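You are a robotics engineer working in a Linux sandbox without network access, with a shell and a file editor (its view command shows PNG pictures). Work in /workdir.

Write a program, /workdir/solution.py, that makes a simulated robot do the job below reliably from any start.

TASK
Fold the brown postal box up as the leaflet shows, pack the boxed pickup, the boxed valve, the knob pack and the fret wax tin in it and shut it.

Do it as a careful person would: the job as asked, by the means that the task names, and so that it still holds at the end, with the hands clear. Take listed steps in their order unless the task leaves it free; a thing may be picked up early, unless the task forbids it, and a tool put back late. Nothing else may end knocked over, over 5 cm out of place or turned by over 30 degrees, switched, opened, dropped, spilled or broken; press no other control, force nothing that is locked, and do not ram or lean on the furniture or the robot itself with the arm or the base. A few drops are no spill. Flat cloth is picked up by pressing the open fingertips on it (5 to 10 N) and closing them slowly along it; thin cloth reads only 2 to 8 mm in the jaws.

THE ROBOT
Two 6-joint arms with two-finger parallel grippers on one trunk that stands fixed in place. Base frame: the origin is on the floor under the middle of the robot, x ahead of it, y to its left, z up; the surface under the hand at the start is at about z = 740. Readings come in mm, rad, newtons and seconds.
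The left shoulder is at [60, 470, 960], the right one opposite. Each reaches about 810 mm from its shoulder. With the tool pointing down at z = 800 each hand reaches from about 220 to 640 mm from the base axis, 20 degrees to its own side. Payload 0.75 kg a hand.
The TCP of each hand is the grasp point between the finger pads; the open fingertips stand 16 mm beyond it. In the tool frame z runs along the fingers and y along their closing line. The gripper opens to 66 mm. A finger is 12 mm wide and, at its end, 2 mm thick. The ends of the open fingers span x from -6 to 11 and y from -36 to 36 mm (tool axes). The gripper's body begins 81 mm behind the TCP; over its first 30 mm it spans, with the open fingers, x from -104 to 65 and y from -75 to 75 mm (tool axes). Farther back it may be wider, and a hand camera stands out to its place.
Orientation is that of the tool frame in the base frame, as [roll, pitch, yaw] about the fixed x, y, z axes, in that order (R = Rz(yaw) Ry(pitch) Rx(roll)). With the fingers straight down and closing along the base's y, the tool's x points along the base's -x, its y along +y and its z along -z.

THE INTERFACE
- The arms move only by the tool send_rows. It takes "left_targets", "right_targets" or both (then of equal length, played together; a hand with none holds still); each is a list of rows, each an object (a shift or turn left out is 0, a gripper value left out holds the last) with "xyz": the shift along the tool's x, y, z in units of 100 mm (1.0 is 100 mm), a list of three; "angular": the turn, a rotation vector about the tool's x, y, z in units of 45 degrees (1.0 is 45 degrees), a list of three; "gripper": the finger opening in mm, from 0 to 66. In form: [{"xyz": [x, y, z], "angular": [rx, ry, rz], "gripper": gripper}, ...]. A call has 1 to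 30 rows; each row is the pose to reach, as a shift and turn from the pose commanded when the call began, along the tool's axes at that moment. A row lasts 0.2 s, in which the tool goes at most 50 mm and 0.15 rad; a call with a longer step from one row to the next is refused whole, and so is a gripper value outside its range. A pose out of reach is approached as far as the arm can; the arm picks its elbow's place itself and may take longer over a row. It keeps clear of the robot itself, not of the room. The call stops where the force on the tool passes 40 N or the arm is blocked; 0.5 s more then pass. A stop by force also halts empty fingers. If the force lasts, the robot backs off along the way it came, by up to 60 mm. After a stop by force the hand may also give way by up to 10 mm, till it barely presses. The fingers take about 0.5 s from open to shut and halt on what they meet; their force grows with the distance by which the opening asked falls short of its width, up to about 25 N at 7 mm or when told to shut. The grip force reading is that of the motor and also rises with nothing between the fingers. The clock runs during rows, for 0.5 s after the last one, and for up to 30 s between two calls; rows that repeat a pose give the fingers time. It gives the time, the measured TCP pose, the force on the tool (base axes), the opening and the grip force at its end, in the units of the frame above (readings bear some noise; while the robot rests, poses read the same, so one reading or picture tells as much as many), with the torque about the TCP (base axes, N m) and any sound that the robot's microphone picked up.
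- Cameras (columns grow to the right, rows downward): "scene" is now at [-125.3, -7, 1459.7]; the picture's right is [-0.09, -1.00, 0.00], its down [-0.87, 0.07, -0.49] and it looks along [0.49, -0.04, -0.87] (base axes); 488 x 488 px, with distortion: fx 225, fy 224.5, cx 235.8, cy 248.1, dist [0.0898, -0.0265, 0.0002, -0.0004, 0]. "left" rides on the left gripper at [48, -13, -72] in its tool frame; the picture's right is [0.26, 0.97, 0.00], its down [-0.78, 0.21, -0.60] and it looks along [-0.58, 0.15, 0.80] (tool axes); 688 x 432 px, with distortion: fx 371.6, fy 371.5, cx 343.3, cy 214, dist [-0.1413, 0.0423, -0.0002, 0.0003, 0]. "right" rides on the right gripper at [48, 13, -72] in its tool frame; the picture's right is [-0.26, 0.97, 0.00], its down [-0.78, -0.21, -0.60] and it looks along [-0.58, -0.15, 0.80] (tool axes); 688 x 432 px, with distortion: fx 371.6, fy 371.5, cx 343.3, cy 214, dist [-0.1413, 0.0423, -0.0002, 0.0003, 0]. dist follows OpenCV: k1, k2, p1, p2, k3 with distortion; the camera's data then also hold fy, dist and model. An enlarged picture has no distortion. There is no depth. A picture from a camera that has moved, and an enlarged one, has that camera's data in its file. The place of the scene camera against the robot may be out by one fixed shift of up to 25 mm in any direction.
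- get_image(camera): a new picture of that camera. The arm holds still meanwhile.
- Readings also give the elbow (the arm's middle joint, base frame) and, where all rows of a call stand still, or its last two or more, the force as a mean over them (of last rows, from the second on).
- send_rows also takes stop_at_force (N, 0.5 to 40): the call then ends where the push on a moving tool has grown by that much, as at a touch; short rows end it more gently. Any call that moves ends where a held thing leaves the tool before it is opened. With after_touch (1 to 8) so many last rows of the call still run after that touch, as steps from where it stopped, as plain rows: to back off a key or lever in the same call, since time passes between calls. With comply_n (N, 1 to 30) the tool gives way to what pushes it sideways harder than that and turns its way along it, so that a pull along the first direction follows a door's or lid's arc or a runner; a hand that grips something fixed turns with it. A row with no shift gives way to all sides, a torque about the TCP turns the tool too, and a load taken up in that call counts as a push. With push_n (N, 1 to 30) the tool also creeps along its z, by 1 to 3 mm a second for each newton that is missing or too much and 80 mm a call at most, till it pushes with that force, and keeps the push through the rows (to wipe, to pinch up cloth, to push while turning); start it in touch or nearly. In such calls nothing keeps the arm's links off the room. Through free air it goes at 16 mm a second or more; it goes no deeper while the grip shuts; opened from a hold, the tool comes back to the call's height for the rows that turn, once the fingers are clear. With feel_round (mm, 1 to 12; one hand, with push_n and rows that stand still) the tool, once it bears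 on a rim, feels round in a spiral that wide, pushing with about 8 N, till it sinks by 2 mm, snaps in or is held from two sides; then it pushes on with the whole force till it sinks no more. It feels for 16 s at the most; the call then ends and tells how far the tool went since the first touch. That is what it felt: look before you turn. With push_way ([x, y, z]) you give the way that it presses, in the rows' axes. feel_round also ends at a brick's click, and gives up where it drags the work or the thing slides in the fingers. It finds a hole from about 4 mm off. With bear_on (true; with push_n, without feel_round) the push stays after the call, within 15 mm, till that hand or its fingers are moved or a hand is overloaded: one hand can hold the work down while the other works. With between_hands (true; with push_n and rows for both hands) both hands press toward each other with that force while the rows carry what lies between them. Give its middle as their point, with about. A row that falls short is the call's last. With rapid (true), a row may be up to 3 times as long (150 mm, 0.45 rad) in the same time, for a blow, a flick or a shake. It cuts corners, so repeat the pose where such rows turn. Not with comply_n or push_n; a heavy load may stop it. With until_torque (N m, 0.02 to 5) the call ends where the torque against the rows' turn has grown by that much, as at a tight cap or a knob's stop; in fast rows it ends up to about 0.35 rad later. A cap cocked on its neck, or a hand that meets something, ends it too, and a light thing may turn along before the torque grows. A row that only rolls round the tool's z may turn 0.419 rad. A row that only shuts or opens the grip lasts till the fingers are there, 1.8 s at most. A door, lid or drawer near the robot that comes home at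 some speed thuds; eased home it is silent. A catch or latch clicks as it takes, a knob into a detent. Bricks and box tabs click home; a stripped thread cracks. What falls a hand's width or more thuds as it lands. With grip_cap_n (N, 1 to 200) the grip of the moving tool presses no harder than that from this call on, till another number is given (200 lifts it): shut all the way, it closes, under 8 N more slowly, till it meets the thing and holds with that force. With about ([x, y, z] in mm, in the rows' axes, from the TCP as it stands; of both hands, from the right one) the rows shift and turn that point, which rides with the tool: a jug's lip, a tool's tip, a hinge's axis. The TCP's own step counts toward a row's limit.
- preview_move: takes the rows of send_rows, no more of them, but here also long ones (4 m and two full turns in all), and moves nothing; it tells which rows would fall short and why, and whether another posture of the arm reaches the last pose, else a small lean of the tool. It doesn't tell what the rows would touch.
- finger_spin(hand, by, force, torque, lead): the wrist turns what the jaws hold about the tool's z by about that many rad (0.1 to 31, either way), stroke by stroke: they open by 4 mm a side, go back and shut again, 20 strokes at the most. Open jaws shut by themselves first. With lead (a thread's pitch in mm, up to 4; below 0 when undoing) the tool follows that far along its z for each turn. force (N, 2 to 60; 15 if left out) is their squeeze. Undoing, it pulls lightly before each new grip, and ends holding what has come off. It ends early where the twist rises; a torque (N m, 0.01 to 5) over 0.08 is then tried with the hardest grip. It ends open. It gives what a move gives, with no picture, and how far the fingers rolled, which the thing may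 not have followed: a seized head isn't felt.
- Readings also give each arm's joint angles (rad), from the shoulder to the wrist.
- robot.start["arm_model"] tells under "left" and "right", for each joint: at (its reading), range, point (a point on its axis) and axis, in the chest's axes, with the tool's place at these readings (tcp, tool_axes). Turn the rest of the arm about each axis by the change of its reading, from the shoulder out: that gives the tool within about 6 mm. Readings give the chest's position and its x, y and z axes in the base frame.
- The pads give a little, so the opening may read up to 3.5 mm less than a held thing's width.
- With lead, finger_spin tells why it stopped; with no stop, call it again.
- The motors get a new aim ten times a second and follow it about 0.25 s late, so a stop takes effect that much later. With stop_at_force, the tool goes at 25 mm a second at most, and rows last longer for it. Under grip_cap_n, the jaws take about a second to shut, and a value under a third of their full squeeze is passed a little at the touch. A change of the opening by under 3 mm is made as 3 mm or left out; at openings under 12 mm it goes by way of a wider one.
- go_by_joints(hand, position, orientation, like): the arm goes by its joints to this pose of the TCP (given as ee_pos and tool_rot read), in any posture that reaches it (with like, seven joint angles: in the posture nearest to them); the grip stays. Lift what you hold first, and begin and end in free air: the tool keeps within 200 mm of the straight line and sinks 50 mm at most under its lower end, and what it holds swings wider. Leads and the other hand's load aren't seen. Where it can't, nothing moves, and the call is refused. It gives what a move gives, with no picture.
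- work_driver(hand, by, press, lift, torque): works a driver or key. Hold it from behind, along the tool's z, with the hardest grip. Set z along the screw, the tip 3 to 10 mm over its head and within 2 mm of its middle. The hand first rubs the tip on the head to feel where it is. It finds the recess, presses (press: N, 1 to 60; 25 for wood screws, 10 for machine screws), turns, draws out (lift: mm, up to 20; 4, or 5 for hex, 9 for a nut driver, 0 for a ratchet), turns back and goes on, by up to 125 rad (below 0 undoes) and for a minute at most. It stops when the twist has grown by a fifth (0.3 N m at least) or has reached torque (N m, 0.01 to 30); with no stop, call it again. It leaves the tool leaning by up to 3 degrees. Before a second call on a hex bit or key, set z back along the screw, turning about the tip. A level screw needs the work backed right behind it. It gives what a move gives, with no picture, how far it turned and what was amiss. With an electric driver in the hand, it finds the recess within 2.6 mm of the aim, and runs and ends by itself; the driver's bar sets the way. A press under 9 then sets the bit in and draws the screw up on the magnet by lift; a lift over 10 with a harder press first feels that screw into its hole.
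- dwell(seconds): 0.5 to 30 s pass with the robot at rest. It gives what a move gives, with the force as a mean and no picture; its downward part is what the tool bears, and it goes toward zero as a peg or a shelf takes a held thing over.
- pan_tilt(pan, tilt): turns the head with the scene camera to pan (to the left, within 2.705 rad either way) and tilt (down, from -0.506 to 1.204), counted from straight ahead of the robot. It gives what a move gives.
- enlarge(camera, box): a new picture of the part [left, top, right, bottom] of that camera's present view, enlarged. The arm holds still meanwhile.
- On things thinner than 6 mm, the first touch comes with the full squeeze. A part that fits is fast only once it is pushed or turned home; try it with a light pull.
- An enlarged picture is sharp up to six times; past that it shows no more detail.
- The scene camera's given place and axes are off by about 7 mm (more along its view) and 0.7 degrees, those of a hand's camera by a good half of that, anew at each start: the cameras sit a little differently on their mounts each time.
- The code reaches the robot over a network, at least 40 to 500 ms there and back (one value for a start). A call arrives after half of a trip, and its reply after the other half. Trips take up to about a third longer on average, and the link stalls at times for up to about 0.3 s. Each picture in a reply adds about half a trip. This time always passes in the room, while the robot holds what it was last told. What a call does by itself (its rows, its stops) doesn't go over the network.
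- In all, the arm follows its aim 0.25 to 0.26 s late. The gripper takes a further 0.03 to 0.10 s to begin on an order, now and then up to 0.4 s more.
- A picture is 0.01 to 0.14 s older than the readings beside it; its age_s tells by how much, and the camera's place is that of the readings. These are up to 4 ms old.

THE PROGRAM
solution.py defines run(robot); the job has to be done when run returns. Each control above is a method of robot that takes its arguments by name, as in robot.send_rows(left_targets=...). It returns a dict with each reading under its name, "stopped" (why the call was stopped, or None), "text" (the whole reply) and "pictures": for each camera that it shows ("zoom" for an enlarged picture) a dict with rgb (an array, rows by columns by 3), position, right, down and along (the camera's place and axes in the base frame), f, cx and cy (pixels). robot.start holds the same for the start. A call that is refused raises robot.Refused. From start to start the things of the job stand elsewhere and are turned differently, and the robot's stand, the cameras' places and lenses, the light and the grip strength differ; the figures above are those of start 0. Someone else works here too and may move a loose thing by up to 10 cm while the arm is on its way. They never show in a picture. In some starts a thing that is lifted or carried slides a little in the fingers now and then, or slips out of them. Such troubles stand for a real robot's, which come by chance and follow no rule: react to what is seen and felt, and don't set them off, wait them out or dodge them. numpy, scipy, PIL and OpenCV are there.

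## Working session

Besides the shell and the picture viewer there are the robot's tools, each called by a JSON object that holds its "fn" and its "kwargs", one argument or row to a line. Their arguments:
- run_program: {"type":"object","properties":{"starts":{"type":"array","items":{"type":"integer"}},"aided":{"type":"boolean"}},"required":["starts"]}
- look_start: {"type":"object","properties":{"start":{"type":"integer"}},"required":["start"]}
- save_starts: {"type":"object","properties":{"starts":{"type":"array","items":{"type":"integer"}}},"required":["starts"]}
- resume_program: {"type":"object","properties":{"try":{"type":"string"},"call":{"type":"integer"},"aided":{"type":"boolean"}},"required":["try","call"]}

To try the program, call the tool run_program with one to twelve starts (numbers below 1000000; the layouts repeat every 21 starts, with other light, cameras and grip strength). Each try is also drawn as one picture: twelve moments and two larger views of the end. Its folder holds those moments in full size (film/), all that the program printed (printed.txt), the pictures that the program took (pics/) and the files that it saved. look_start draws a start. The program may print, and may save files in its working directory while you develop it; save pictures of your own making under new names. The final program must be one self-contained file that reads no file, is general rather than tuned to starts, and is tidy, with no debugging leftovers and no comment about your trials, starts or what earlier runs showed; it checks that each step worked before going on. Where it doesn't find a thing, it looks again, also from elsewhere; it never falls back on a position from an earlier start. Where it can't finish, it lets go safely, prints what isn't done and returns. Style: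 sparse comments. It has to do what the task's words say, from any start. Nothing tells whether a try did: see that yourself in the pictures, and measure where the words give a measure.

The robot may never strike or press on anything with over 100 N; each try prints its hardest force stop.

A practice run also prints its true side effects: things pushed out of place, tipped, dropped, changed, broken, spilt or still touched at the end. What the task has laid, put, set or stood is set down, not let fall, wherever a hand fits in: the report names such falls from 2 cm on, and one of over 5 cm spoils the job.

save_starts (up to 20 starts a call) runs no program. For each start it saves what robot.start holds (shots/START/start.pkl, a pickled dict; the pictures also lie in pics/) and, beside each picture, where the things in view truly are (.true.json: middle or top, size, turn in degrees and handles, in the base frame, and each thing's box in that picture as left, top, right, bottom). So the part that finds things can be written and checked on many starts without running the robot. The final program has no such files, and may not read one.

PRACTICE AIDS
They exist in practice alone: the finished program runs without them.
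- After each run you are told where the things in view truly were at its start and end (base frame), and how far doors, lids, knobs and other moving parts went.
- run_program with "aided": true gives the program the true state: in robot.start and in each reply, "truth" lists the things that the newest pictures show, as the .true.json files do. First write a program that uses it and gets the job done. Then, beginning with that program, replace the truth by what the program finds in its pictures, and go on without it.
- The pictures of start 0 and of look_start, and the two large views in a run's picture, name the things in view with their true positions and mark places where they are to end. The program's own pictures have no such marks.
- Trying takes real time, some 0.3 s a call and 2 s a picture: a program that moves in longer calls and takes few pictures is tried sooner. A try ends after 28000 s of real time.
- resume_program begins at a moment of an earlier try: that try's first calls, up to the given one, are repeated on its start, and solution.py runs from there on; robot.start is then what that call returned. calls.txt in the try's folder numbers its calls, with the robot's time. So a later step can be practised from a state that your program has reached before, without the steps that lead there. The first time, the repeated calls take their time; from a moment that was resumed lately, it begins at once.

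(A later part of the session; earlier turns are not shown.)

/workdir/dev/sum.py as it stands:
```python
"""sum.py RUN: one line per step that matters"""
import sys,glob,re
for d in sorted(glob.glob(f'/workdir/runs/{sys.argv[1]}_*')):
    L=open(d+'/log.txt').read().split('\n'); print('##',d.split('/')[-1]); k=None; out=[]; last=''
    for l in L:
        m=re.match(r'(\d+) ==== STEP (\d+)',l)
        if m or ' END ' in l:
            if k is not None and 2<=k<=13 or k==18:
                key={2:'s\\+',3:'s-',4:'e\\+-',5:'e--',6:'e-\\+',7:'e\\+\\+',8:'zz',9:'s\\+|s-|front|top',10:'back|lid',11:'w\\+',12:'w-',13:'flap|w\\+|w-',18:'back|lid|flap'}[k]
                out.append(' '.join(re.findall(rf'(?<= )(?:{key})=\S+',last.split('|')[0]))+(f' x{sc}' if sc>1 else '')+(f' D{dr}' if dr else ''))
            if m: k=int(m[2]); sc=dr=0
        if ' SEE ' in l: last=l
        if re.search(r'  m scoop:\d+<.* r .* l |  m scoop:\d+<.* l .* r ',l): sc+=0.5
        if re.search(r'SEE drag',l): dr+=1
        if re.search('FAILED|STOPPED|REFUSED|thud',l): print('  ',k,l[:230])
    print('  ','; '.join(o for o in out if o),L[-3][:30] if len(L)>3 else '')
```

```bash
cd /workdir/dev; python3 sum.py 043; cd ../runs/043_start29; sed -n '/STEP 10/,/FAILED/p' log.txt | grep scoop | head -7 | cut -c1-200;  sed -n '/STEP 9/,/STEP 10/p' log.txt | grep -v scoop | sed -n '8,60p' | cut -c1-130 | sed 's/ e+-=.*front=/ front=/'
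```

```text
## 043_start24
   9 314 STOPPED stopped in row 3 (right hand): the held thing left the tool; the commanded pose is now the measured one move:255<roll_front:1240<fold_front:1273<logged:1518
   9 316 FAILED stopped in row 3 (right hand): the held thing left the tool; the commanded pose is now the measured one | fold_front:1273 roll_front:1240 move:259
   9 339 STOPPED stopped in row 3 (right hand): the held thing left the tool; the commanded pose is now the measured one move:255<roll_front:1240<fold_front:1273<logged:1518
   9 341 FAILED stopped in row 3 (right hand): the held thing left the tool; the commanded pose is now the measured one | fold_front:1273 roll_front:1240 move:259
   9 417 FAILED the tabs have not clicked home | fold_front:1276
   9 442 STOPPED stopped in row 2 (right hand): the held thing left the tool; the commanded pose is now the measured one move:255<roll_front:1240<fold_front:1273<logged:1518
   9 444 FAILED stopped in row 2 (right hand): the held thing left the tool; the commanded pose is now the measured one | fold_front:1273 roll_front:1240 move:259
   s+=87 D4; s-=89; e+-=92(94) D3; e--=89; e-+=88; e++=90; s+=89 s-=99(90) front=90 top=6(71) D3 446 END t=896
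## 043_start27
   9 342 STOPPED stopped in row 3 (left hand): the held thing left the tool; the commanded pose is now the measured one move:255<roll_front:1240<fold_front:1273<logged:1518
   9 344 FAILED stopped in row 3 (left hand): the held thing left the tool; the commanded pose is now the measured one | fold_front:1273 roll_front:1240 move:259
   s+=87 D10; s-=88; e+-=89 D4; e--=89(90); e-+=88; e++=88; s+=90 s-=90 front=89 top=86(79); back=42 lid=3; w+=83; w-=85; flap=78 w+=86 w-=84; back=88 lid=89 575 END t=1226
## 043_start29
   9 296 STOPPED stopped in row 3 (right hand): the held thing left the tool; the commanded pose is now the measured one move:255<roll_front:1240<fold_front:1273<logged:1518
   9 298 FAILED stopped in row 3 (right hand): the held thing left the tool; the commanded pose is now the measured one | fold_front:1273 roll_front:1240 move:259
   9 321 STOPPED stopped in row 3 (right hand): the held thing left the tool; the commanded pose is now the measured one move:255<roll_front:1240<fold_front:1273<logged:1518
   9 323 FAILED stopped in row 3 (right hand): the held thing left the tool; the commanded pose is now the measured one | fold_front:1273 roll_front:1240 move:259
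   10 434 FAILED the edge slips off the finger | raise_back:1292 scoop:1096
   10 471 FAILED the edge slips off the finger | raise_back:1292 scoop:1096
   10 508 FAILED the edge slips off the finger | raise_back:1292 scoop:1096
   10 545 FAILED the edge slips off the finger | raise_back:1292 scoop:1096
   s+=87 D4; s-=89; e+-=91 D3; e--=88(90); e-+=88; e++=80(88); s+=89 s-=85 front=89 top=87(80) D3;  x24.0 547 END t=1157
415   m reach:719<scoop:1079 l [  0. 338. 100.] e[ 0.6  0.3 -0.1] g59.2/60 F[ 8. -5. -2.]
416   m reach:720<scoop:1079 l [  0. 338.   8.] e[ 0.7 -1.7  1.5] g59.2/60 F[ 1. -1.  3.]
417   m scoop:1083<raise_back:1292 l [  0. 332.   0.] e[-0.9 -0.6 -0.4] g60.4/60 F[-6. 12.  6.] r [ -0. -11.   3.] e[0.2 0.9 0. ] g0.0/0 F[ 4. -6. 23.]
418   m scoop:1086<raise_back:1292 l [ -0. 314.  35.] e[ 0.6 -2.6 -0.2] g59.2/60 F[ 0.  0. -4.]
419   m scoop:1089<raise_back:1292 l [ -0. 340.   7.] e[1.6 0.3 0.5] g59.2/60 F[1. 0. 3.] r [ -0. -11.   3.] e[-0.1  1.1 -0.5] g0.0/0 F[-2. -4. 15.]
420   m scoop:1083<raise_back:1292 l [ -0. 332.   0.] e[-0.5 -4.4 -0.6] g59.6/60 F[-6.  7.  4.] r [ -0. -11.   3.] e[-0.1  1.  -0.6] g0.0/0 F[-0. -7. 20.]
421   m scoop:1086<raise_back:1292 l [ -0. 310.  35.] e[ 1.2 -5.1 -2.2] g59.6/60 F[ 2.  5. -4.]
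266   m reach:720<pin:796 l [ 0. 70. 24.] e[-1.5  0.6 -1. ] g0.0/0 F[-5.  4.  4.]
267 SEE pin:797<fold_front:1268 [403.5 -30.7] -0.2 err[0.1 6.6] 1.0 s+=88 s-=107(90) e+-=90(92) e--=88 e-+=88 e++=90 
268   m pin:798<fold_front:1268 l [ 0. 60. 11.] e[-0.3  0.8 -2.2] g0.0/0 F[-5.  6.  4.]
269   m pin:799<fold_front:1268 l [ 0. 60.  3.] e[ 0.6 -1.8 -1. ] g0.0/0 F[ 0.  2. 13.]
270 SEE pin:801<fold_front:1268 [404.3 -31.9] -0.1 err[-0.1  6.4] 1.0 s+=88 s-=108(90) e+-=90(92) e--=88(90) e-+=88 e++=90(88) 
276 SEE crease_inner_wall:1189<fold_front:1271 [404.8 -32.3] -0.1 err[0.4 6.1] 0.9 s+=88 s-=109(90) e+-=90(92) e--=88(90) e-+=88 e
277   m reach:719<crease_inner_wall:1200 r [   0. -204.   40.] e[0.8 0.4 1. ] g60.4/60 F[0. 1. 3.]
278   m reach:720<crease_inner_wall:1200 r [   0. -204.   14.] e[ 1.8 -1.   1.2] g60.4/60 F[-4. -1.  3.]
279   m crease_inner_wall:1201<fold_front:1271 r [   0. -186.    2.] e[0.5 0.2 0.6] g60.4/60 F[-5. -2.  3.]
281   m crease_inner_wall:1204<fold_front:1271 r [  0. -75.  88.] e[0.9 0.1 0.6] g14.4/14 F[ 8. 11. -0.]
282   m crease_inner_wall:1209<fold_front:1271 r [  0. -74.  87.] e[ 1.2 -1.  -0.1] g2.0/0 F[ 8. 11.  0.]
283   m crease_inner_wall:1211<fold_front:1271 r [  -0. -116.   36.] e[ 0.5 -3.8  0.8] g2.0/0 F[-10. -16.   7.]
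285   m crease_inner_wall:1214<fold_front:1271 r [   0. -124.   61.] e[ 1.1 -2.2  0.3] g2.0/0 F[ 7.  6. -0.]
286   m crease_inner_wall:1215<fold_front:1271 r [   0. -124.   61.] e[-0.1 -0.1 -0.2] g30.0/30 F[ 6.  7. -3.]
287   m reach:719<inspect:783 r [  -0. -130.  170.] e[ 0.8 -0.2 -1.8] g66.0/66 F[-1. -1. -5.]
288   m reach:720<inspect:783 r [  -0. -130.  170.] e[ 0.2 -0.1 -1.8] g66.0/66 F[-1.  0. -4.]
290 SEE inspect:784<see_front:1179 [405.3 -32.6] -0.1 err[0.7 6.2] 1.0 s+=87 s-=110(90) front=32 t
291   m reach:719<roll_front:1236 r [  60. -170.  100.] e[ 0.5 -0.4 -2. ] g44.0/45 F[2. 1. 3.]
292   m reach:720<roll_front:1236 r [  60. -170.   21.] e[-1.  -2.4 -2. ] g44.0/45 F[-7. -1.  3.]
293   m roll_front:1237<fold_front:1273 r [ 60. -86.  51.] e[ 2.1 -3.2 -1.7] g44.0/45 F[-7. -7.  3.]
294   m roll_front:1240<fold_front:1273 r [ 60. -48.  63.] e[ 0.9 -0.8  0.3] g44.0/43 F[-8. -6.  3.]
295   m roll_front:1240<fold_front:1273 r [ 60. -50.  46.] e[ 0.7 -0.   1.3] g35.6/36 F[-7. -7.  5.]
296 STOPPED stopped in row 3 (right hand): the held thing left the tool; the commanded pose is now the measured one move:255<roll_
298 FAILED stopped in row 3 (right hand): the held thing left the tool; the commanded pose is now the measured one | fold_front:12
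299   m withdraw:754 l [ -1.  94. 130.] e[ 1.8  0.3 -3.6] g10.0/10 F[-1. -0. -5.]
300   m withdraw:754 r [ 68. -66. 130.] e[ 0.6 -0.6 -3.5] g38.0/38 F[-1. -0. -4.]
301   m reach:719<park:745 l [ -4. 211. 130.] e[-3.2 -0.4 -1.6] g10.0/10 F[ 4. -4. -3.]
302   m reach:720<park:745 l [ -4. 211. 130.] e[-3.   0.  -1.7] g10.0/10 F[ 6. -5. -2.]
303   m reach:719<park:745 r [  -3. -209.  130.] e[-0.2  1.   0.1] g38.0/38 F[ 6.  4. -1.]
304   m reach:720<park:745 r [  -3. -209.  130.] e[-0.6  0.4  0.3] g38.0/38 F[ 6.  3. -2.]
305 SEE square_up:817<pin:793 [409.6 -24.5] 1.3 err[-0.   6.2] 0.9 s+=88 s-=111 front=49 top=19(8) inn
306   m reach:719<pin:796 l [ -0.  70. 100.] e[-0.1  1.  -1.5] g0.0/0 F[-5.  5.  2.]
307   m reach:720<pin:796 l [-0. 70. 24.] e[-0.1  0.1 -1.2] g0.0/0 F[-5.  6.  3.]
308 SEE pin:797<fold_front:1268 [409.7 -24.5] 1.3 err[0.1 6.2] 1.0 s+=88 s-=112(90) front=49 top=20(8)
309   m pin:798<fold_front:1268 l [-0. 60. 11.] e[-1.1  0.4 -1.7] g0.0/0 F[-5.  6.  4.]
310   m pin:799<fold_front:1268 l [-0. 60.  3.] e[-0.7 -0.4 -1.5] g0.0/0 F[-3.  3. 12.]
311 SEE pin:801<fold_front:1268 [409.7 -24.4] 1.3 err[0.  6.2] 1.0 s+=87 s-=113(90) front=48(50) top=2
312   m reach:719<inspect:783 r [  -0. -130.  170.] e[-0.3 -0.7 -1.3] g64.0/66 F[-7. -6. -1.]
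313   m reach:720<inspect:783 r [  -0. -130.  170.] e[-0.4 -0.8 -1.1] g64.0/66 F[-7. -7. -1.]
315 SEE inspect:784<see_front:1179 [409.7 -24.5] 1.3 err[0.1 6.1] 1.0 s+=87 s-=114(90) front=48(50) to
316   m reach:719<roll_front:1236 r [  60. -170.  100.] e[ 0.2 -0.9 -2.2] g44.8/45 F[ 1. -0.  2.]
317   m reach:720<roll_front:1236 r [  60. -170.   21.] e[-0.1 -1.9 -0.4] g44.8/45 F[-8. -1.  3.]
318   m roll_front:1237<fold_front:1273 r [ 60. -86.  51.] e[ 1.4 -2.4 -2. ] g44.8/45 F[-6. -5.  3.]
319   m roll_front:1240<fold_front:1273 r [ 60. -48.  63.] e[ 0.6 -1.7 -1.8] g41.6/43 F[-9. -7.  3.]
320   m roll_front:1240<fold_front:1273 r [ 60. -50.  46.] e[ 1.2 -3.2  0.1] g36.0/36 F[-8. -6.  3.]
321 STOPPED stopped in row 3 (right hand): the held thing left the tool; the commanded pose is now the measured one move:255<roll_
323 FAILED stopped in row 3 (right hand): the held thing left the tool; the commanded pose is now the measured one | fold_front:12
324   m withdraw:754 l [ -0.  94. 130.] e[-0.   1.  -1.3] g10.0/10 F[ 0. -1. -5.]
325   m withdraw:754 r [ 68. -66. 130.] e[-0.2  0.4 -3.2] g36.4/36 F[-0. -0. -3.]
326   m reach:719<park:745 l [ -3. 203. 130.] e[ 0.7 -1.1 -0.8] g10.0/10 F[ 7. -6. -3.]
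327   m reach:720<park:745 l [ -3. 203. 130.] e[ 1.2  1.  -0.9] g10.0/10 F[ 6. -5. -4.]
328   m reach:719<park:745 r [ -13. -217.  130.] e[ 2.  -0.4 -1.4] g36.4/36 F[ 8.  4. -2.]
329   m reach:720<park:745 r [ -13. -217.  130.] e[ 1.7 -0.6 -1.9] g36.4/36 F[ 7.  3. -2.]
```

```bash
cd /workdir/dev; grep -n -B3 -A10 "left the tool\|stopped" core.py | cut -c1-200 | head -40; cd ../runs/043_start24; sed -n '/^341 FAILED/,$p' log.txt | grep -v "park\|pin:" | cut -c1-150 | sed 's/ e+-=.*front=/ front=/' | sed -n '1,200p' | grep -v "seat_front:125[0-9]<" | head -70
```

```text
124-            r=s.call('send_rows',**args,**kw); n=min(30,total-a)
125-            x=[t for t in r['text'].split('\n') if not t.startswith(('stops so','left_','right_','t:','chest','head','left joints','right joints'))]
126-            if x: print('NOTE',s.n,x)
127:            if r['stopped']:
128:                if 'held thing' not in r['stopped']: raise RuntimeError('STOP '+r['stopped'])
129:                n=int(re.search(r'row (\d+)',r['stopped'])[1])
130-            a+=n
131-            for h in rows: s.arm[h].cmd=rows[h][a-1][:2]
132:            if r['stopped']:
133-                for h in HANDS: s.anchor(h)
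134-        return r
135-    def anchor(s,h):
136-        p,R=s.arm[h].cmd; a=s.arm[h]
137-        print('PV',h,p,s.last[h+'_ee_pos'],s.r.preview_move(**{h+'_targets':[{'xyz':[0,0,0]}]})['text'][:400])
138-        try:
139-            r=s.call('go_by_joints',hand=h,position=p.tolist(),orientation=to_rpy(R).tolist(),like=list(map(float,s.last[h+'_joint angles'])))
140-            print('GJ',r['text'][:200].split('\n')[:2],r[h+'_ee_pos'],r['t'])
141-        except s.r.Refused as e:
142-            print('REF',e); p,R=a.nom.fk(qof(s.last,h)); a.cmd=(p+[0,0,5],R)
341 FAILED stopped in row 3 (right hand): the held thing left the tool; the commanded pose is now the measured one | fold_front:1273 roll_front:1240 m
342   m withdraw:754 l [ -1.  93. 130.] e[ 0.1  0.9 -1.8] g9.9/10 F[-1.  0. -5.]
343   m withdraw:754 r [ 68. -66. 130.] e[ 0.6 -0.3 -2.3] g36.3/36 F[-1. -1. -4.]
349   m swing:723<aside:732 l [-11. 202. 130.] e[-0.6  2.2 -0.9] g9.9/10 F[ 7. -3. -2.]
351   m swing:723<aside:732 r [ -23. -218.  130.] e[ 0.7 -0.2  1.3] g36.3/36 F[ 6.  3. -2.]
354 SEE clear_way:1031<square_up:820 [418.9 -23.2] 1.7 err[ 2.9 -2.5] -0.4 s+=87 s-=99 front=49 top=20(8) inner=63(74) 
354 FIND clear_way:1032<square_up:820 boxed pickup [ 533.7 -540.8] 117 true [ 532. -537.  752.] 117
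354 FIND clear_way:1032<square_up:820 boxed valve [ 692.1 -373.6] 161 true [ 690. -369.  753.] 161
354 FIND clear_way:1032<square_up:820 knob pack [382.9 442.4] 120 true [376. 446. 751.] 120
354 FIND clear_way:1032<square_up:820 fret wax tin [578.2 313. ] 0 true [571. 316. 750.] 178
355   m transit:282<drag:841 r [-17. -20. 100.] e[-1.4 -0.3 -1.5] g0.0/0 F[-6. -6.  2.] l [-12. 160. 100.] e[ 0.   0.3 -1.2] g0.0/0 F[-7.  5.  2.]
356 SEE drag:842<square_up:821 [418.9 -23.2] 1.7 err[ 3.  -2.6] -0.3 s+=87 s-=101(89) front=49 top=18(8) inner=64(74) 
357   m drag:843<square_up:821 r [-17. -20.  13.] e[-0.8  1.5 -0.1] g0.0/0 F[-5. -5.  4.] l [-12. 160.  13.] e[ 0.8 -0.4  1.3] g0.0/0 F[-4.  3.  3.]
358   m drag:844<square_up:821 r [-17. -20.   3.] e[-0.4  1.5 -0.8] g0.0/0 F[0. 0. 9.] l [-12. 160.   3.] e[-0.3 -0.7 -1.4] g0.0/0 F[-2.  2.  8.]
359   m drag:849<square_up:821 r [-35. -28.   3.] e[ 1.2 -2.2 -0.9] g0.0/0 F[8. 5. 1.] l [-24. 152.   3.] e[ 1.8  1.6 -0.4] g0.0/0 F[ 9. -3. -2.]
360 SEE drag:852<square_up:821 [405.3 -29.1] 0.2 err[ 3.  -2.4] -0.4 s+=87 s-=102(89) front=35 top=17(10) inner=64(99) 
361   m drag:849<square_up:821 r [-24. -26.   3.] e[ 0.4 -2.3  0.1] g0.0/0 F[ 7.  5. -1.] l [-18. 154.   3.] e[ 0.1  1.6 -1.1] g0.0/0 F[ 8. -3. -2.]
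362 SEE drag:852<square_up:821 [401.5 -31.7] -0.1 err[ 2.8 -2.3] -0.3 s+=87 s-=104(89) front=34 top=17(10) inner=64(99) 
363   m drag:855<square_up:821 r [-20. -23.   3.] e[-0.6 -0.9  0.4] g0.0/0 F[ 5.  4. -3.] l [-15. 157.   3.] e[-0.9 -1.9  0.8] g0.0/0 F[ 5. -3. -4.]
364   m drag:856<square_up:821 r [-20. -23.  11.] e[-0.1 -1.4 -0. ] g0.0/0 F[ 5.  4. -5.] l [-15. 157.  11.] e[-0.3 -0.5 -0.5] g0.0/0 F[ 5. -3. -5.]
365   m drag:857<square_up:821 r [-20. -23. 100.] e[-1.4  1.6 -1.7] g0.0/0 F[ 0. -1. -4.] l [-15. 157. 100.] e[-0.1 -1.6 -2.3] g0.0/0 F[-1.  0. -5.]
377   m reach:719<inspect:783 r [  -0. -130.  170.] e[ 0.8 -1.4 -1.7] g66.0/66 F[-7. -7. -1.]
378   m reach:720<inspect:783 r [  -0. -130.  170.] e[ 1.  -1.3 -1.1] g66.0/66 F[-5. -6. -1.]
380 SEE inspect:784<see_front:1179 [401.3 -32.5] -0.1 err[ 2.8 -2.1] -0.3 s+=87 s-=107(89) front=41(43) top=23(8) inne
381   m reach:719<roll_front:1236 r [  60. -170.  100.] e[ 0.2  0.2 -3.3] g43.8/45 F[3. 2. 1.]
382   m reach:720<roll_front:1236 r [  60. -170.   21.] e[-0.5 -0.7 -0.7] g43.8/45 F[-6. -2.  4.]
383   m roll_front:1237<fold_front:1273 r [ 60. -86.  51.] e[ 0.8 -3.3 -2.3] g44.1/45 F[-6. -6.  2.]
384   m roll_front:1240<fold_front:1273 r [ 60. -48.  63.] e[ 0.7 -2.7 -0.4] g43.8/43 F[-9. -7.  3.]
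385   m roll_front:1240<fold_front:1273 r [ 60. -50.  46.] e[ 0.2 -1.3 -0.3] g36.0/36 F[-7. -7.  3.]
386   m roll_front:1240<fold_front:1273 r [ 60. -58.  34.] e[ 1.3 -0.8  1.6] g25.2/27 F[-7. -7.  6.]
387   m roll_front:1240<fold_front:1273 r [ 60. -66.  27.] e[1.2 0.6 5.6] g19.2/18 F[ 0. -2. 13.]
388   m roll_front:1240<fold_front:1273 r [ 60. -70.  23.] e[1.7 0.3 6.7] g14.4/13 F[ 1.  0. 15.]
389 SEE seat_front:1247<fold_front:1274 [401.7 -32.8] 0.1 err[ 3.1 -2.2] -0.3 s+=88 s-=92(89) front=90 top=87(39) inne
410   m seat_front:1262<fold_front:1274 r [ 60. -78.  24.] e[ 1.9 -1.2 -2.3] g39.9/40 F[-2. -2.  2.]
411   m seat_front:1263<fold_front:1274 l [-47.   5. 118.] e[ 0.8 -0.8 -1.4] g0.0/0 F[ 5. -7. -5.]
414   m reach:719<inspect:783 r [   0. -130.  170.] e[ 0.7  1.1 -1.1] g66.0/66 F[7. 6. 0.]
415   m reach:720<inspect:783 r [   0. -130.  170.] e[ 0.5  0.4 -1.7] g66.0/66 F[ 8.  7. -1.]
417 SEE inspect:784<see_front:1179 [406.6 -32.8] 1.4 err[ 2.9 -2.4] -0.4 s+=89 s-=90 front=90 top=10(72) inner=77(107) 
417 FAILED the tabs have not clicked home | fold_front:1276
418   m withdraw:754 l [  1. 224. 178.] e[ 0.2  0.5 -2.6] g9.9/10 F[ 0.  0. -5.]
431   m reach:719<inspect:783 r [  -0. -130.  170.] e[-1.1  0.2 -2.7] g66.0/66 F[-7. -6. -1.]
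432   m reach:720<inspect:783 r [  -0. -130.  170.] e[-0.4  0.3 -2.1] g66.0/66 F[-6. -6. -1.]
434 SEE inspect:784<see_front:1179 [406.9 -33.3] 1.4 err[ 3.1 -2.3] -0.3 s+=89 s-=99(90) front=90 top=6(71) inner=80(1
435   m reach:719<roll_front:1236 r [  60. -170.  100.] e[ 0.7 -0.1 -1.6] g43.8/45 F[2. 1. 3.]
436   m reach:720<roll_front:1236 r [  60. -170.   21.] e[ 1.2 -0.8 -2.4] g43.8/45 F[-7. -2.  3.]
437   m roll_front:1237<fold_front:1273 r [ 60. -86.  51.] e[ 1.3  0.5 -3.1] g44.1/45 F[-8. -5.  3.]
438   m roll_front:1240<fold_front:1273 r [ 60. -48.  63.] e[ 1.6 -4.1 -2.2] g44.1/43 F[-9. -7.  2.]
439   m roll_front:1240<fold_front:1273 r [ 60. -50.  46.] e[ 2.1 -3.4 -1.5] g34.2/36 F[-10.  -8.   2.]
440   m roll_front:1240<fold_front:1273 r [ 60. -58.  34.] e[ 2.1 -1.9 -0.3] g25.2/27 F[-9. -8.  4.]
441   m roll_front:1240<fold_front:1273 r [ 60. -66.  27.] e[ 0.4 -1.  -1.1] g17.7/18 F[-6. -6.  5.]
442 STOPPED stopped in row 2 (right hand): the held thing left the tool; the commanded pose is now the measured one move:255<roll_front:1240<fold_fron
444 FAILED stopped in row 2 (right hand): the held thing left the tool; the commanded pose is now the measured one | fold_front:1273 roll_front:1240 m
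445   m withdraw:754 l [ -0.  93. 130.] e[ 1.8  0.1 -1.4] g9.9/10 F[-1.  1. -5.]
446   m withdraw:754 r [ 67. -77. 130.] e[-0.9 -0.9 -4.7] g23.7/23 F[-1. -1. -5.]
446 END t=896
447 truth front=88 top=56 inner=100 back=0 lid=1 e--=90 e-+=89 s+=88 e+-=89 e++=88
```

```bash
cd /workdir; ls; wc -l src/*.py
```

```text
dev
keep
pics
runs
shots
solution.py
src
start0
   11 src/dbg0.py
   68 src/dbg1.py
  300 src/p1_arm.py
  135 src/p2_things.py
  193 src/p3_see.py
  437 src/p4_job.py
  379 src/p5_fold.py
 1523 total
```

```bash
cd /workdir; cat src/p1_arm.py src/p2_things.py
```

```text
"""Fold the brown postal box as its leaflet shows, pack the four things into it and shut it.

The arms and the scene camera are first calibrated on the outline of the flat blank. One hand then
holds the blank down while the other folds, and each fold is measured before the next one begins.
Lengths are in mm, forces in N, angles of creases and of the hand in degrees.
"""
import copy
import re
from dataclasses import dataclass, field, replace
from functools import partial

import cv2
import numpy as np
from scipy.ndimage import map_coordinates
from scipy.spatial.transform import Rotation

HANDS = ('left', 'right')
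TABLE = 740.0
UP = np.array([0.0, 0.0, 1.0])
DOWN = np.diag([-1.0, 1.0, -1.0])


class Failed(Exception):
    """A step did not work."""


def sind(a):
    return np.sin(np.radians(a))


def cosd(a):
    return np.cos(np.radians(a))


def unit(v):
    return v / np.linalg.norm(v, axis=-1, keepdims=True)


def rot(vector):
    return cv2.Rodrigues(np.array(vector, float))[0]


def turn_between(a, b):
    return Rotation.from_matrix(a.T @ b).as_rotvec()


# ---------------------------------------------------------------- arms

JOINTS = [0, 1, 3, 4, 5, 6]
STIFFNESS = np.array([135.0, 300.0, 250.0, 60.0, 60.0, 14.0])
# Likely size of an arm's errors: joint zeros, shift and turn of its base, shift and turn of its camera.
ARM_ERRORS = np.repeat([0.03, 0.03, 6.0, 0.01, 4.0, 0.006], 3)


def joints(reply, hand):
    return np.array(reply[hand + '_joint angles'])[JOINTS]


@dataclass
class Pose:
    """The point `at` of the tool lies at `p` and pushes with `push`."""
    p: np.ndarray
    R: np.ndarray
    grip: float
    at: np.ndarray = (0.0, 0.0, 0.0)
    push: np.ndarray = (0.0, 0.0, 0.0)

    def __post_init__(self):
        self.p, self.at, self.push = (np.array(v, float) for v in (self.p, self.at, self.push))

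    @property
    def tcp(self):
        return self.p - self.R @ self.at

    def but(self, shift=0.0, **changes):
        pose = replace(self, **changes)
        pose.p = pose.p + shift
        return pose

    def slack(self, shift=0.0, **changes):
        return self.but(shift, push=np.zeros(3), **changes)

    def toward(self, other, t):
        return Pose(self.p + (other.p - self.p) * t, self.R @ rot(turn_between(self.R, other.R) * t),
                    self.grip + (other.grip - self.grip) * t, other.at, self.push + (other.push - self.push) * t)


class Chain:
    def __init__(self, model, chest, errors):
        points, tilt = np.array(model['point'])[JOINTS] + chest, rot(errors[9:12])
        shift = points[1] - tilt @ points[1] + errors[6:9]
        left, _, right = np.linalg.svd(np.array(model['tool_axes']).T)
        self.zero = np.array(model['at'])[JOINTS] - errors[:6]
        self.limits = np.array(model['range'])[JOINTS].T
        self.points = points @ tilt.T + shift
        self.axes = unit(np.array(model['axis'])[JOINTS]) @ tilt.T
        self.tcp = tilt @ (np.array(model['tcp']) + chest) + shift
        self.tool = tilt @ left @ right

    def links(self, q):
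        R, t, points, axes = np.eye(3), np.zeros(3), [], []
        for axis, point, angle in zip(self.axes, self.points, q - self.zero):
            points.append(R @ point + t)
            axes.append(R @ axis)
            R = R @ rot(axis * angle)
            t = points[-1] - R @ point
        return R @ self.tcp + t, R @ self.tool, np.array(points), np.array(axes)

    def forward(self, q):
        return self.links(q)[:2]

    def jacobian(self, q):
        p, R, points, axes = self.links(q)
        return p, R, np.hstack([np.cross(axes, p - points), axes]).T

    def inverse(self, p, R, q):
        weight = np.repeat([1.0, 200.0], 3)
        for _ in range(40):
            at, axes, J = self.jacobian(q)
            miss = np.r_[p - at, axes @ turn_between(axes, R)] * weight
            if miss @ miss < 1e-4:
                break
            J = J * weight[:, None]
            step = np.linalg.solve(J.T @ J + np.eye(6) * (1 + 0.02 * min(miss @ miss, 1e4)), J.T @ miss)
            q = np.clip(q + step * min(1, 0.5 / np.abs(step).max()), *self.limits)
        return q, np.linalg.norm(miss)


class Arm:
    """Turns true poses and pushes into commands, allowing for calibration, joint friction and softness."""

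    def __init__(self, hand, start):
        self.hand, self.model, self.chest = hand, start['arm_model'][hand], np.array(start['chest position'])
        self.errors = np.zeros(len(ARM_ERRORS))
        self.read = self.true = Chain(self.model, self.chest, self.errors)
        self.q, self.lead = joints(start, hand), np.zeros(6)
        self.command = self.read.forward(self.q)
        self.pose = Pose(*self.command, 66.0)

    def calibrate(self, errors):
        self.errors, self.true = errors, Chain(self.model, self.chest, errors)
        self.pose = Pose(*self.true.forward(self.q), self.pose.grip)

    def friction_band(self, q):
        p, _, points, axes = self.read.links(q)

        def lever(joint, point):
            return np.cross(point - points[joint], -UP) @ axes[joint] / 1000

        palm = (points[4] + p) / 2
        sag = np.array([0, 0, 0, -0.06 * lever(3, palm), -0.045 * lever(4, palm), 0])
        shoulder = 0.0205 + 0.07 * lever(1, points[2]) + 0.013 * lever(1, points[4])
        return sag - [0.0037, shoulder, 0.0137, 0.002, 0.0036, 0.006], sag + [0.0027, -0.0012, 0.001, 0.005, 0.0043, 0.003]

    def aim(self, pose):
        q, miss = self.true.inverse(pose.tcp, pose.R, self.q)
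        if miss > 3:
            raise Failed(f'the {self.hand} hand cannot reach {pose.p.round()}')
        self.lead = np.clip(self.lead + 8 * (q - self.q), *self.friction_band(q))
        self.q, self.pose = q, pose
        torque = self.true.jacobian(q)[2].T @ np.r_[pose.push, np.cross(pose.R @ pose.at, pose.push)] / 1000
        return Pose(*self.read.forward(q + self.lead + torque / STIFFNESS), pose.grip)

    def posture(self, pose):
        """Joint angles that reach a pose with the elbow up and the wrist unflipped, and the miss that remains."""
        way = pose.tcp - 200 * pose.R[:, 2] - self.true.points[1]
        waist = np.arctan2(way[1], way[0]) * np.sign(self.true.axes[0, 2])
        found = [self.true.inverse(pose.tcp, pose.R, np.array([waist, 0.5, 1.3, 0, 1.2, roll])) for roll in (0, 1.6, -1.6)]
        return min(found, key=lambda f: f[1] + abs(f[0][3]) + 5 * (f[0][4] < 0))

    def camera(self, given, q):
        (read_p, read_R), (p, R) = self.read.forward(q), self.true.forward(q)
        eye = p + R @ (read_R.T @ (given[0] - read_p) + self.errors[12:15])
        return eye, given[1] @ (R @ rot(self.errors[15:]) @ read_R.T).T


class Rig:
    def __init__(self, robot):
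        self.robot, self.last, self.heard = robot, robot.start, []
        self.arms = {hand: Arm(hand, robot.start) for hand in HANDS}
        self.scene, self.scene_errors = None, np.zeros(6)

    def call(self, name, **arguments):
        try:
            reply = getattr(self.robot, name)(**arguments)
        except self.robot.Refused as refusal:
            raise Failed(f'{name} was refused: {refusal}') from refusal
        if 'left_ee_pos' in reply:
            self.last = reply
        self.heard += re.findall('click|thud', ''.join(re.findall('heard:.*', reply['text'])))
        return reply

    def pose(self, hand):
        return self.arms[hand].pose

    def tip(self, hand):
        """Where the point of the tool that was last steered has got to."""
        p, R = self.arms[hand].true.forward(joints(self.last, hand))
        return p + R @ self.pose(hand).at

    def opening(self, hand):
        return self.last[hand + '_grip_width']

    def wait(self, seconds):
        self.call('dwell', seconds=seconds)

    def anchor(self, hand, p, R):
        """Command a pose outright: rows count from the commanded pose, which is unknown at first and after a stop."""
        self.call('go_by_joints', hand=hand, position=p.tolist(), like=list(self.last[hand + '_joint angles']),
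                  orientation=Rotation.from_matrix(R).as_euler('xyz').tolist())
        self.arms[hand].command = p, R

    def settle(self, hand):
        arm = self.arms[hand]
        arm.q = joints(self.last, hand)
        arm.pose = arm.pose.slack(p=self.tip(hand), R=arm.true.forward(arm.q)[1])
        arm.lead = np.clip(arm.read.inverse(*arm.command, arm.q)[0] - arm.q, *arm.friction_band(arm.q))

    def plan(self, ways, step, turn):
        rows = {hand: [Pose(*self.arms[hand].command, self.pose(hand).grip)] for hand in ways}
        for i in range(max(map(len, ways.values()))):
            legs = {}
            for hand, way in ways.items():
                now, goal = self.pose(hand), way[min(i, len(way) - 1)]
                legs[hand] = now.but(p=now.tcp + now.R @ goal.at, at=goal.at), goal
            for t in self.fractions(legs.values(), step, turn):
                hops = {hand: (rows[hand][-1], self.arms[hand].aim(a.toward(b, t))) for hand, (a, b) in legs.items()}
                for u in self.fractions(hops.values(), 48, 0.145):
                    for hand, (a, b) in hops.items():
                        rows[hand].append(a.toward(b, u))
        return {hand: row[1:] for hand, row in rows.items()}

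    @staticmethod
    def fractions(legs, step, turn):
        count = max(max(1, np.linalg.norm(b.p - a.p) / step, np.linalg.norm(turn_between(a.R, b.R)) / turn,
                        np.linalg.norm(b.push - a.push) / 6) for a, b in legs)
        return np.linspace(0, 1, int(np.ceil(count - 1e-6)) + 1)[1:]

    def move(self, ways, step=25.0, turn=0.1, hold=0):
        """Take each hand in `ways` through its pose or list of poses, in rows of at most `step` mm and `turn` rad."""
        before = copy.deepcopy(self.arms)
        try:
            rows = self.plan({hand: way if isinstance(way, list) else [way] for hand, way in ways.items()}, step, turn)
        except Failed:
            self.arms = before
            raise
        rows = {hand: row + row[-1:] * hold for hand, row in rows.items()}
        while any(rows.values()):
            targets = {}
            for hand, row in rows.items():
                p, R = self.arms[hand].command
                targets[hand + '_targets'] = [
                    {'xyz': (R.T @ (pose.p - p) / 100).tolist(), 'gripper': float(np.clip(pose.grip, 0, 66)),
                     'angular': (turn_between(R, pose.R) / (np.pi / 4)).tolist()} for pose in row[:30]]
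            reply = self.call('send_rows', **targets)
            trouble = reply['stopped'] or ''.join(re.findall('.*out of reach.*', reply['text']))
            if trouble:
                self.regain()
                raise Failed(trouble)
            for hand, row in rows.items():
                self.arms[hand].command, rows[hand] = (row[:30][-1].p, row[:30][-1].R), row[30:]

    def regain(self):
        for hand, arm in self.arms.items():
            p, R = arm.read.forward(joints(self.last, hand))
            self.anchor(hand, p + 8 * UP, R)
            self.settle(hand)

    def transit(self, goals, **options):
        """Swing to far poses by the joints, without dipping on the way."""
        ends, ways = {}, {}
        for hand, goal in goals.items():
            ends[hand], miss = self.arms[hand].posture(goal)
            if miss > 2:
                raise Failed(f'the {hand} hand cannot reach {goal.p.round()}')
        count = max(int(np.abs(q - self.arms[hand].q).max() / 0.07) + 2 for hand, q in ends.items())
        for hand, goal in goals.items():
            arm = self.arms[hand]
            way = [Pose(*arm.true.forward(q), goal.grip) for q in np.linspace(arm.q, ends[hand], count)]
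            heights = np.linspace(way[0].p[2], way[-1].p[2], count)
            ways[hand] = [pose.but(max(0, z - pose.p[2]) * UP) for pose, z in zip(way, heights)][1:-1] + [goal]
        self.move(ways, step=36, turn=0.125, **options)

    def look(self, hand):
        view = View(self.call('get_image', camera=hand)['pictures'][hand], joints(self.last, hand))
        view.camera = self.arms[hand].camera(view.given, view.q)
        return view

    def overlook(self, points):
        """An enlarged scene picture that takes in these points."""
        pixels = self.scene.project(points, corrected(self.scene.given, self.scene_errors))
        middle, half = (pixels.min(0) + pixels.max(0)) / 2, np.ptp(pixels, axis=0).max() / 2
        size = np.array(self.scene.labels.shape[::-1])
        half = np.clip(half, size.min() / 12, size.min() / 2)
        middle = np.clip(middle, half, size - half)
        box = np.r_[middle - half, middle + half].round().astype(int).tolist()
        view = View(self.call('enlarge', camera='scene', box=box)['pictures']['zoom'])
        view.camera = corrected(view.given, self.scene_errors)
        return view


# ---------------------------------------------------------------- things

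CARD = 2.9
RIM_STEP = 3.0
SIDE, EAR, FRONT, ROLL, BACK, LID, FLAP = 96.6, 78.2, 81.6, 134.4, 81.7, 134.7, 287.5


@dataclass
class Part:
    """A slab with a convex outline. It lies `way` from the point `crease` of the fold that joins it to `parent`."""
    outline: list
    thick: float = CARD
    parent: object = None
    crease: tuple = (0, 0)
    way: tuple = (0, 1)

    def __post_init__(self):
        flat = np.c_[self.outline, np.zeros(len(self.outline))]
        self.corners, self.middle = np.vstack([flat, flat + self.thick * UP]), flat.mean(0) + self.thick / 2 * UP
        rim = []
        for a, b in zip(flat, np.roll(flat, -1, 0)):
            length, along = np.linalg.norm(b - a), unit(b - a)
            out = np.cross(along, UP) * np.sign(np.cross(along, UP) @ (a - self.middle))
            rim += [(a + along * s + self.thick / 2 * UP, along, out) for s in np.arange(2.5, length - 2, RIM_STEP)]
        self.rim = np.array(rim).transpose(1, 0, 2)


def blank():
    """The panels in box axes: X across, away from the robot, Y toward the lid, Z up."""
    def whole(*half):
        return list(half) + [(-x, y) for x, y in half[::-1]]

    parts = {
        'base': Part(whole((SIDE, -FRONT), (SIDE, BACK))),
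        'front': Part(whole((98, -FRONT), (98, -ROLL)), CARD, 'base', (0, -FRONT), (0, -1)),
        'top': Part(whole((94.5, -ROLL), (94.2, -141.4)), CARD, 'front', (0, -ROLL), (0, -1)),
        'inner': Part(whole((94.2, -141.4), (91.7, -193.4), (72, -193.4), (70, -196.3), (38, -196.3), (36, -193.4)),
                      CARD, 'top', (0, -141.4), (0, -1)),
        'back': Part(whole((99.3, BACK), (99.3, LID)), CARD, 'base', (0, BACK)),
        'lid': Part(whole((92.4, LID), (92.4, FLAP)), CARD, 'back', (0, LID)),
        'flap': Part(whole((87, FLAP), (75, 332.1)), CARD, 'lid', (0, FLAP))}
    side = np.array([(SIDE, -EAR), (149.7, -EAR), (149.7, EAR), (SIDE, EAR)])
    ear = np.array([(99.3, EAR), (148, EAR), (148, 118), (137, 138.3), (99.3, 138.3)])
    wing = np.array([(92.4, 140.6), (100.3, 141.9), (109.6, 148.2), (118.9, 158.3), (127.9, 172.5), (136.6, 189.7),
                     (136.6, 263.2), (92.4, 280.4)])
    for sx in (-1, 1):
        parts['side', sx] = Part(side * (sx, 1), CARD, 'base', (sx * SIDE, 0), (sx, 0))
        parts['wing', sx] = Part(wing * (sx, 1), CARD, 'lid', (sx * 91.8, 0), (sx, 0))
        for sy in (-1, 1):
            parts['ear', sx, sy] = Part(ear * (sx, sy), CARD, ('side', sx), (0, sy * EAR), (0, sy))
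    return parts


@dataclass
class Thing:
    name: str
    parts: dict
    tints: tuple
    grounds: tuple
    xy: np.ndarray = (450.0, 0.0)
    yaw: float = 0.0
    angles: dict = field(default_factory=dict)

    def __post_init__(self):
        self.xy = np.array(self.xy, float)
        self.origin, self.R = np.r_[self.xy, TABLE], rot(self.yaw * UP)
        self.R[:, 0] *= np.sign(self.R[0, 0])

    def but(self, angles=None, **changes):
        return replace(self, angles={**self.angles, **(angles or {})}, **changes)

    def p(self, x, y, z):
        return self.origin + self.d(x, y, z)

    def d(self, x, y, z):
        return self.R @ np.array([x, y, z], float)

    def local(self, p):
        return (p - self.origin) @ self.R

    def placed(self):
        """For each part, the turn and shift from its flat place in the thing's axes to the base frame."""
        places = {None: (self.R, self.origin)}
        for name, part in self.parts.items():
            (R, t), (u, v), crease = places[part.parent], part.way, np.r_[part.crease, CARD / 2]
            fold = rot(np.radians(self.angles.get(name, 0)) * np.array([v, -u, 0]))
            places[name] = R @ fold, t + R @ (crease - fold @ crease)
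        return {name: places[name] for name in self.parts}

    def corners(self):
        return [self.parts[name].corners @ R.T + t for name, (R, t) in self.placed().items()]


class Item(Thing):
    @property
    def size(self):
        return np.ptp(self.parts['body'].corners, axis=0)

    @property
    def is_round(self):
        return len(self.parts['body'].outline) > 4


class Box(Thing):
    @property
    def hands(self):
        """The hand at the front wall's end and the hand at the lid's end."""
        return ('right', 'left') if np.cos(self.yaw) > 0 else ('left', 'right')

    def spot(self, panel, angles, x, y, z=CARD / 2):
        R, t = self.but(angles).placed()[panel]
        return R @ np.array([x, y, z], float) + t

    def carried(self, pose, other, turning):
        """The pose that is to the other box what this pose is to this one."""
        return pose.but(p=other.p(*self.local(pose.p)), R=other.R @ self.R.T @ pose.R if turning else pose.R)

    def tool(self, spin, lean, tilt=0):
        """The hand's camera side bears `spin` from +Y toward +X; the wrist leans to it and tilts to the next quarter."""
        M = self.R @ rot([0, 0, -np.radians(spin)]) @ rot([0, np.radians(tilt), 0]) @ rot([-np.radians(lean), 0, 0])
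        return tool_axes(-M[:, 2], M[:, 1])


def tool_axes(z, x):
    return np.column_stack([x, np.cross(z, x), z])


def block(length, width, height):
    return {'body': Part(np.array([(1, 1), (-1, 1), (-1, -1), (1, -1)]) * (length / 2, width / 2), height)}


def disc(width, height):
    return {'body': Part([(width / 2 * cosd(a), width / 2 * sind(a)) for a in range(0, 360, 15)], height)}
```

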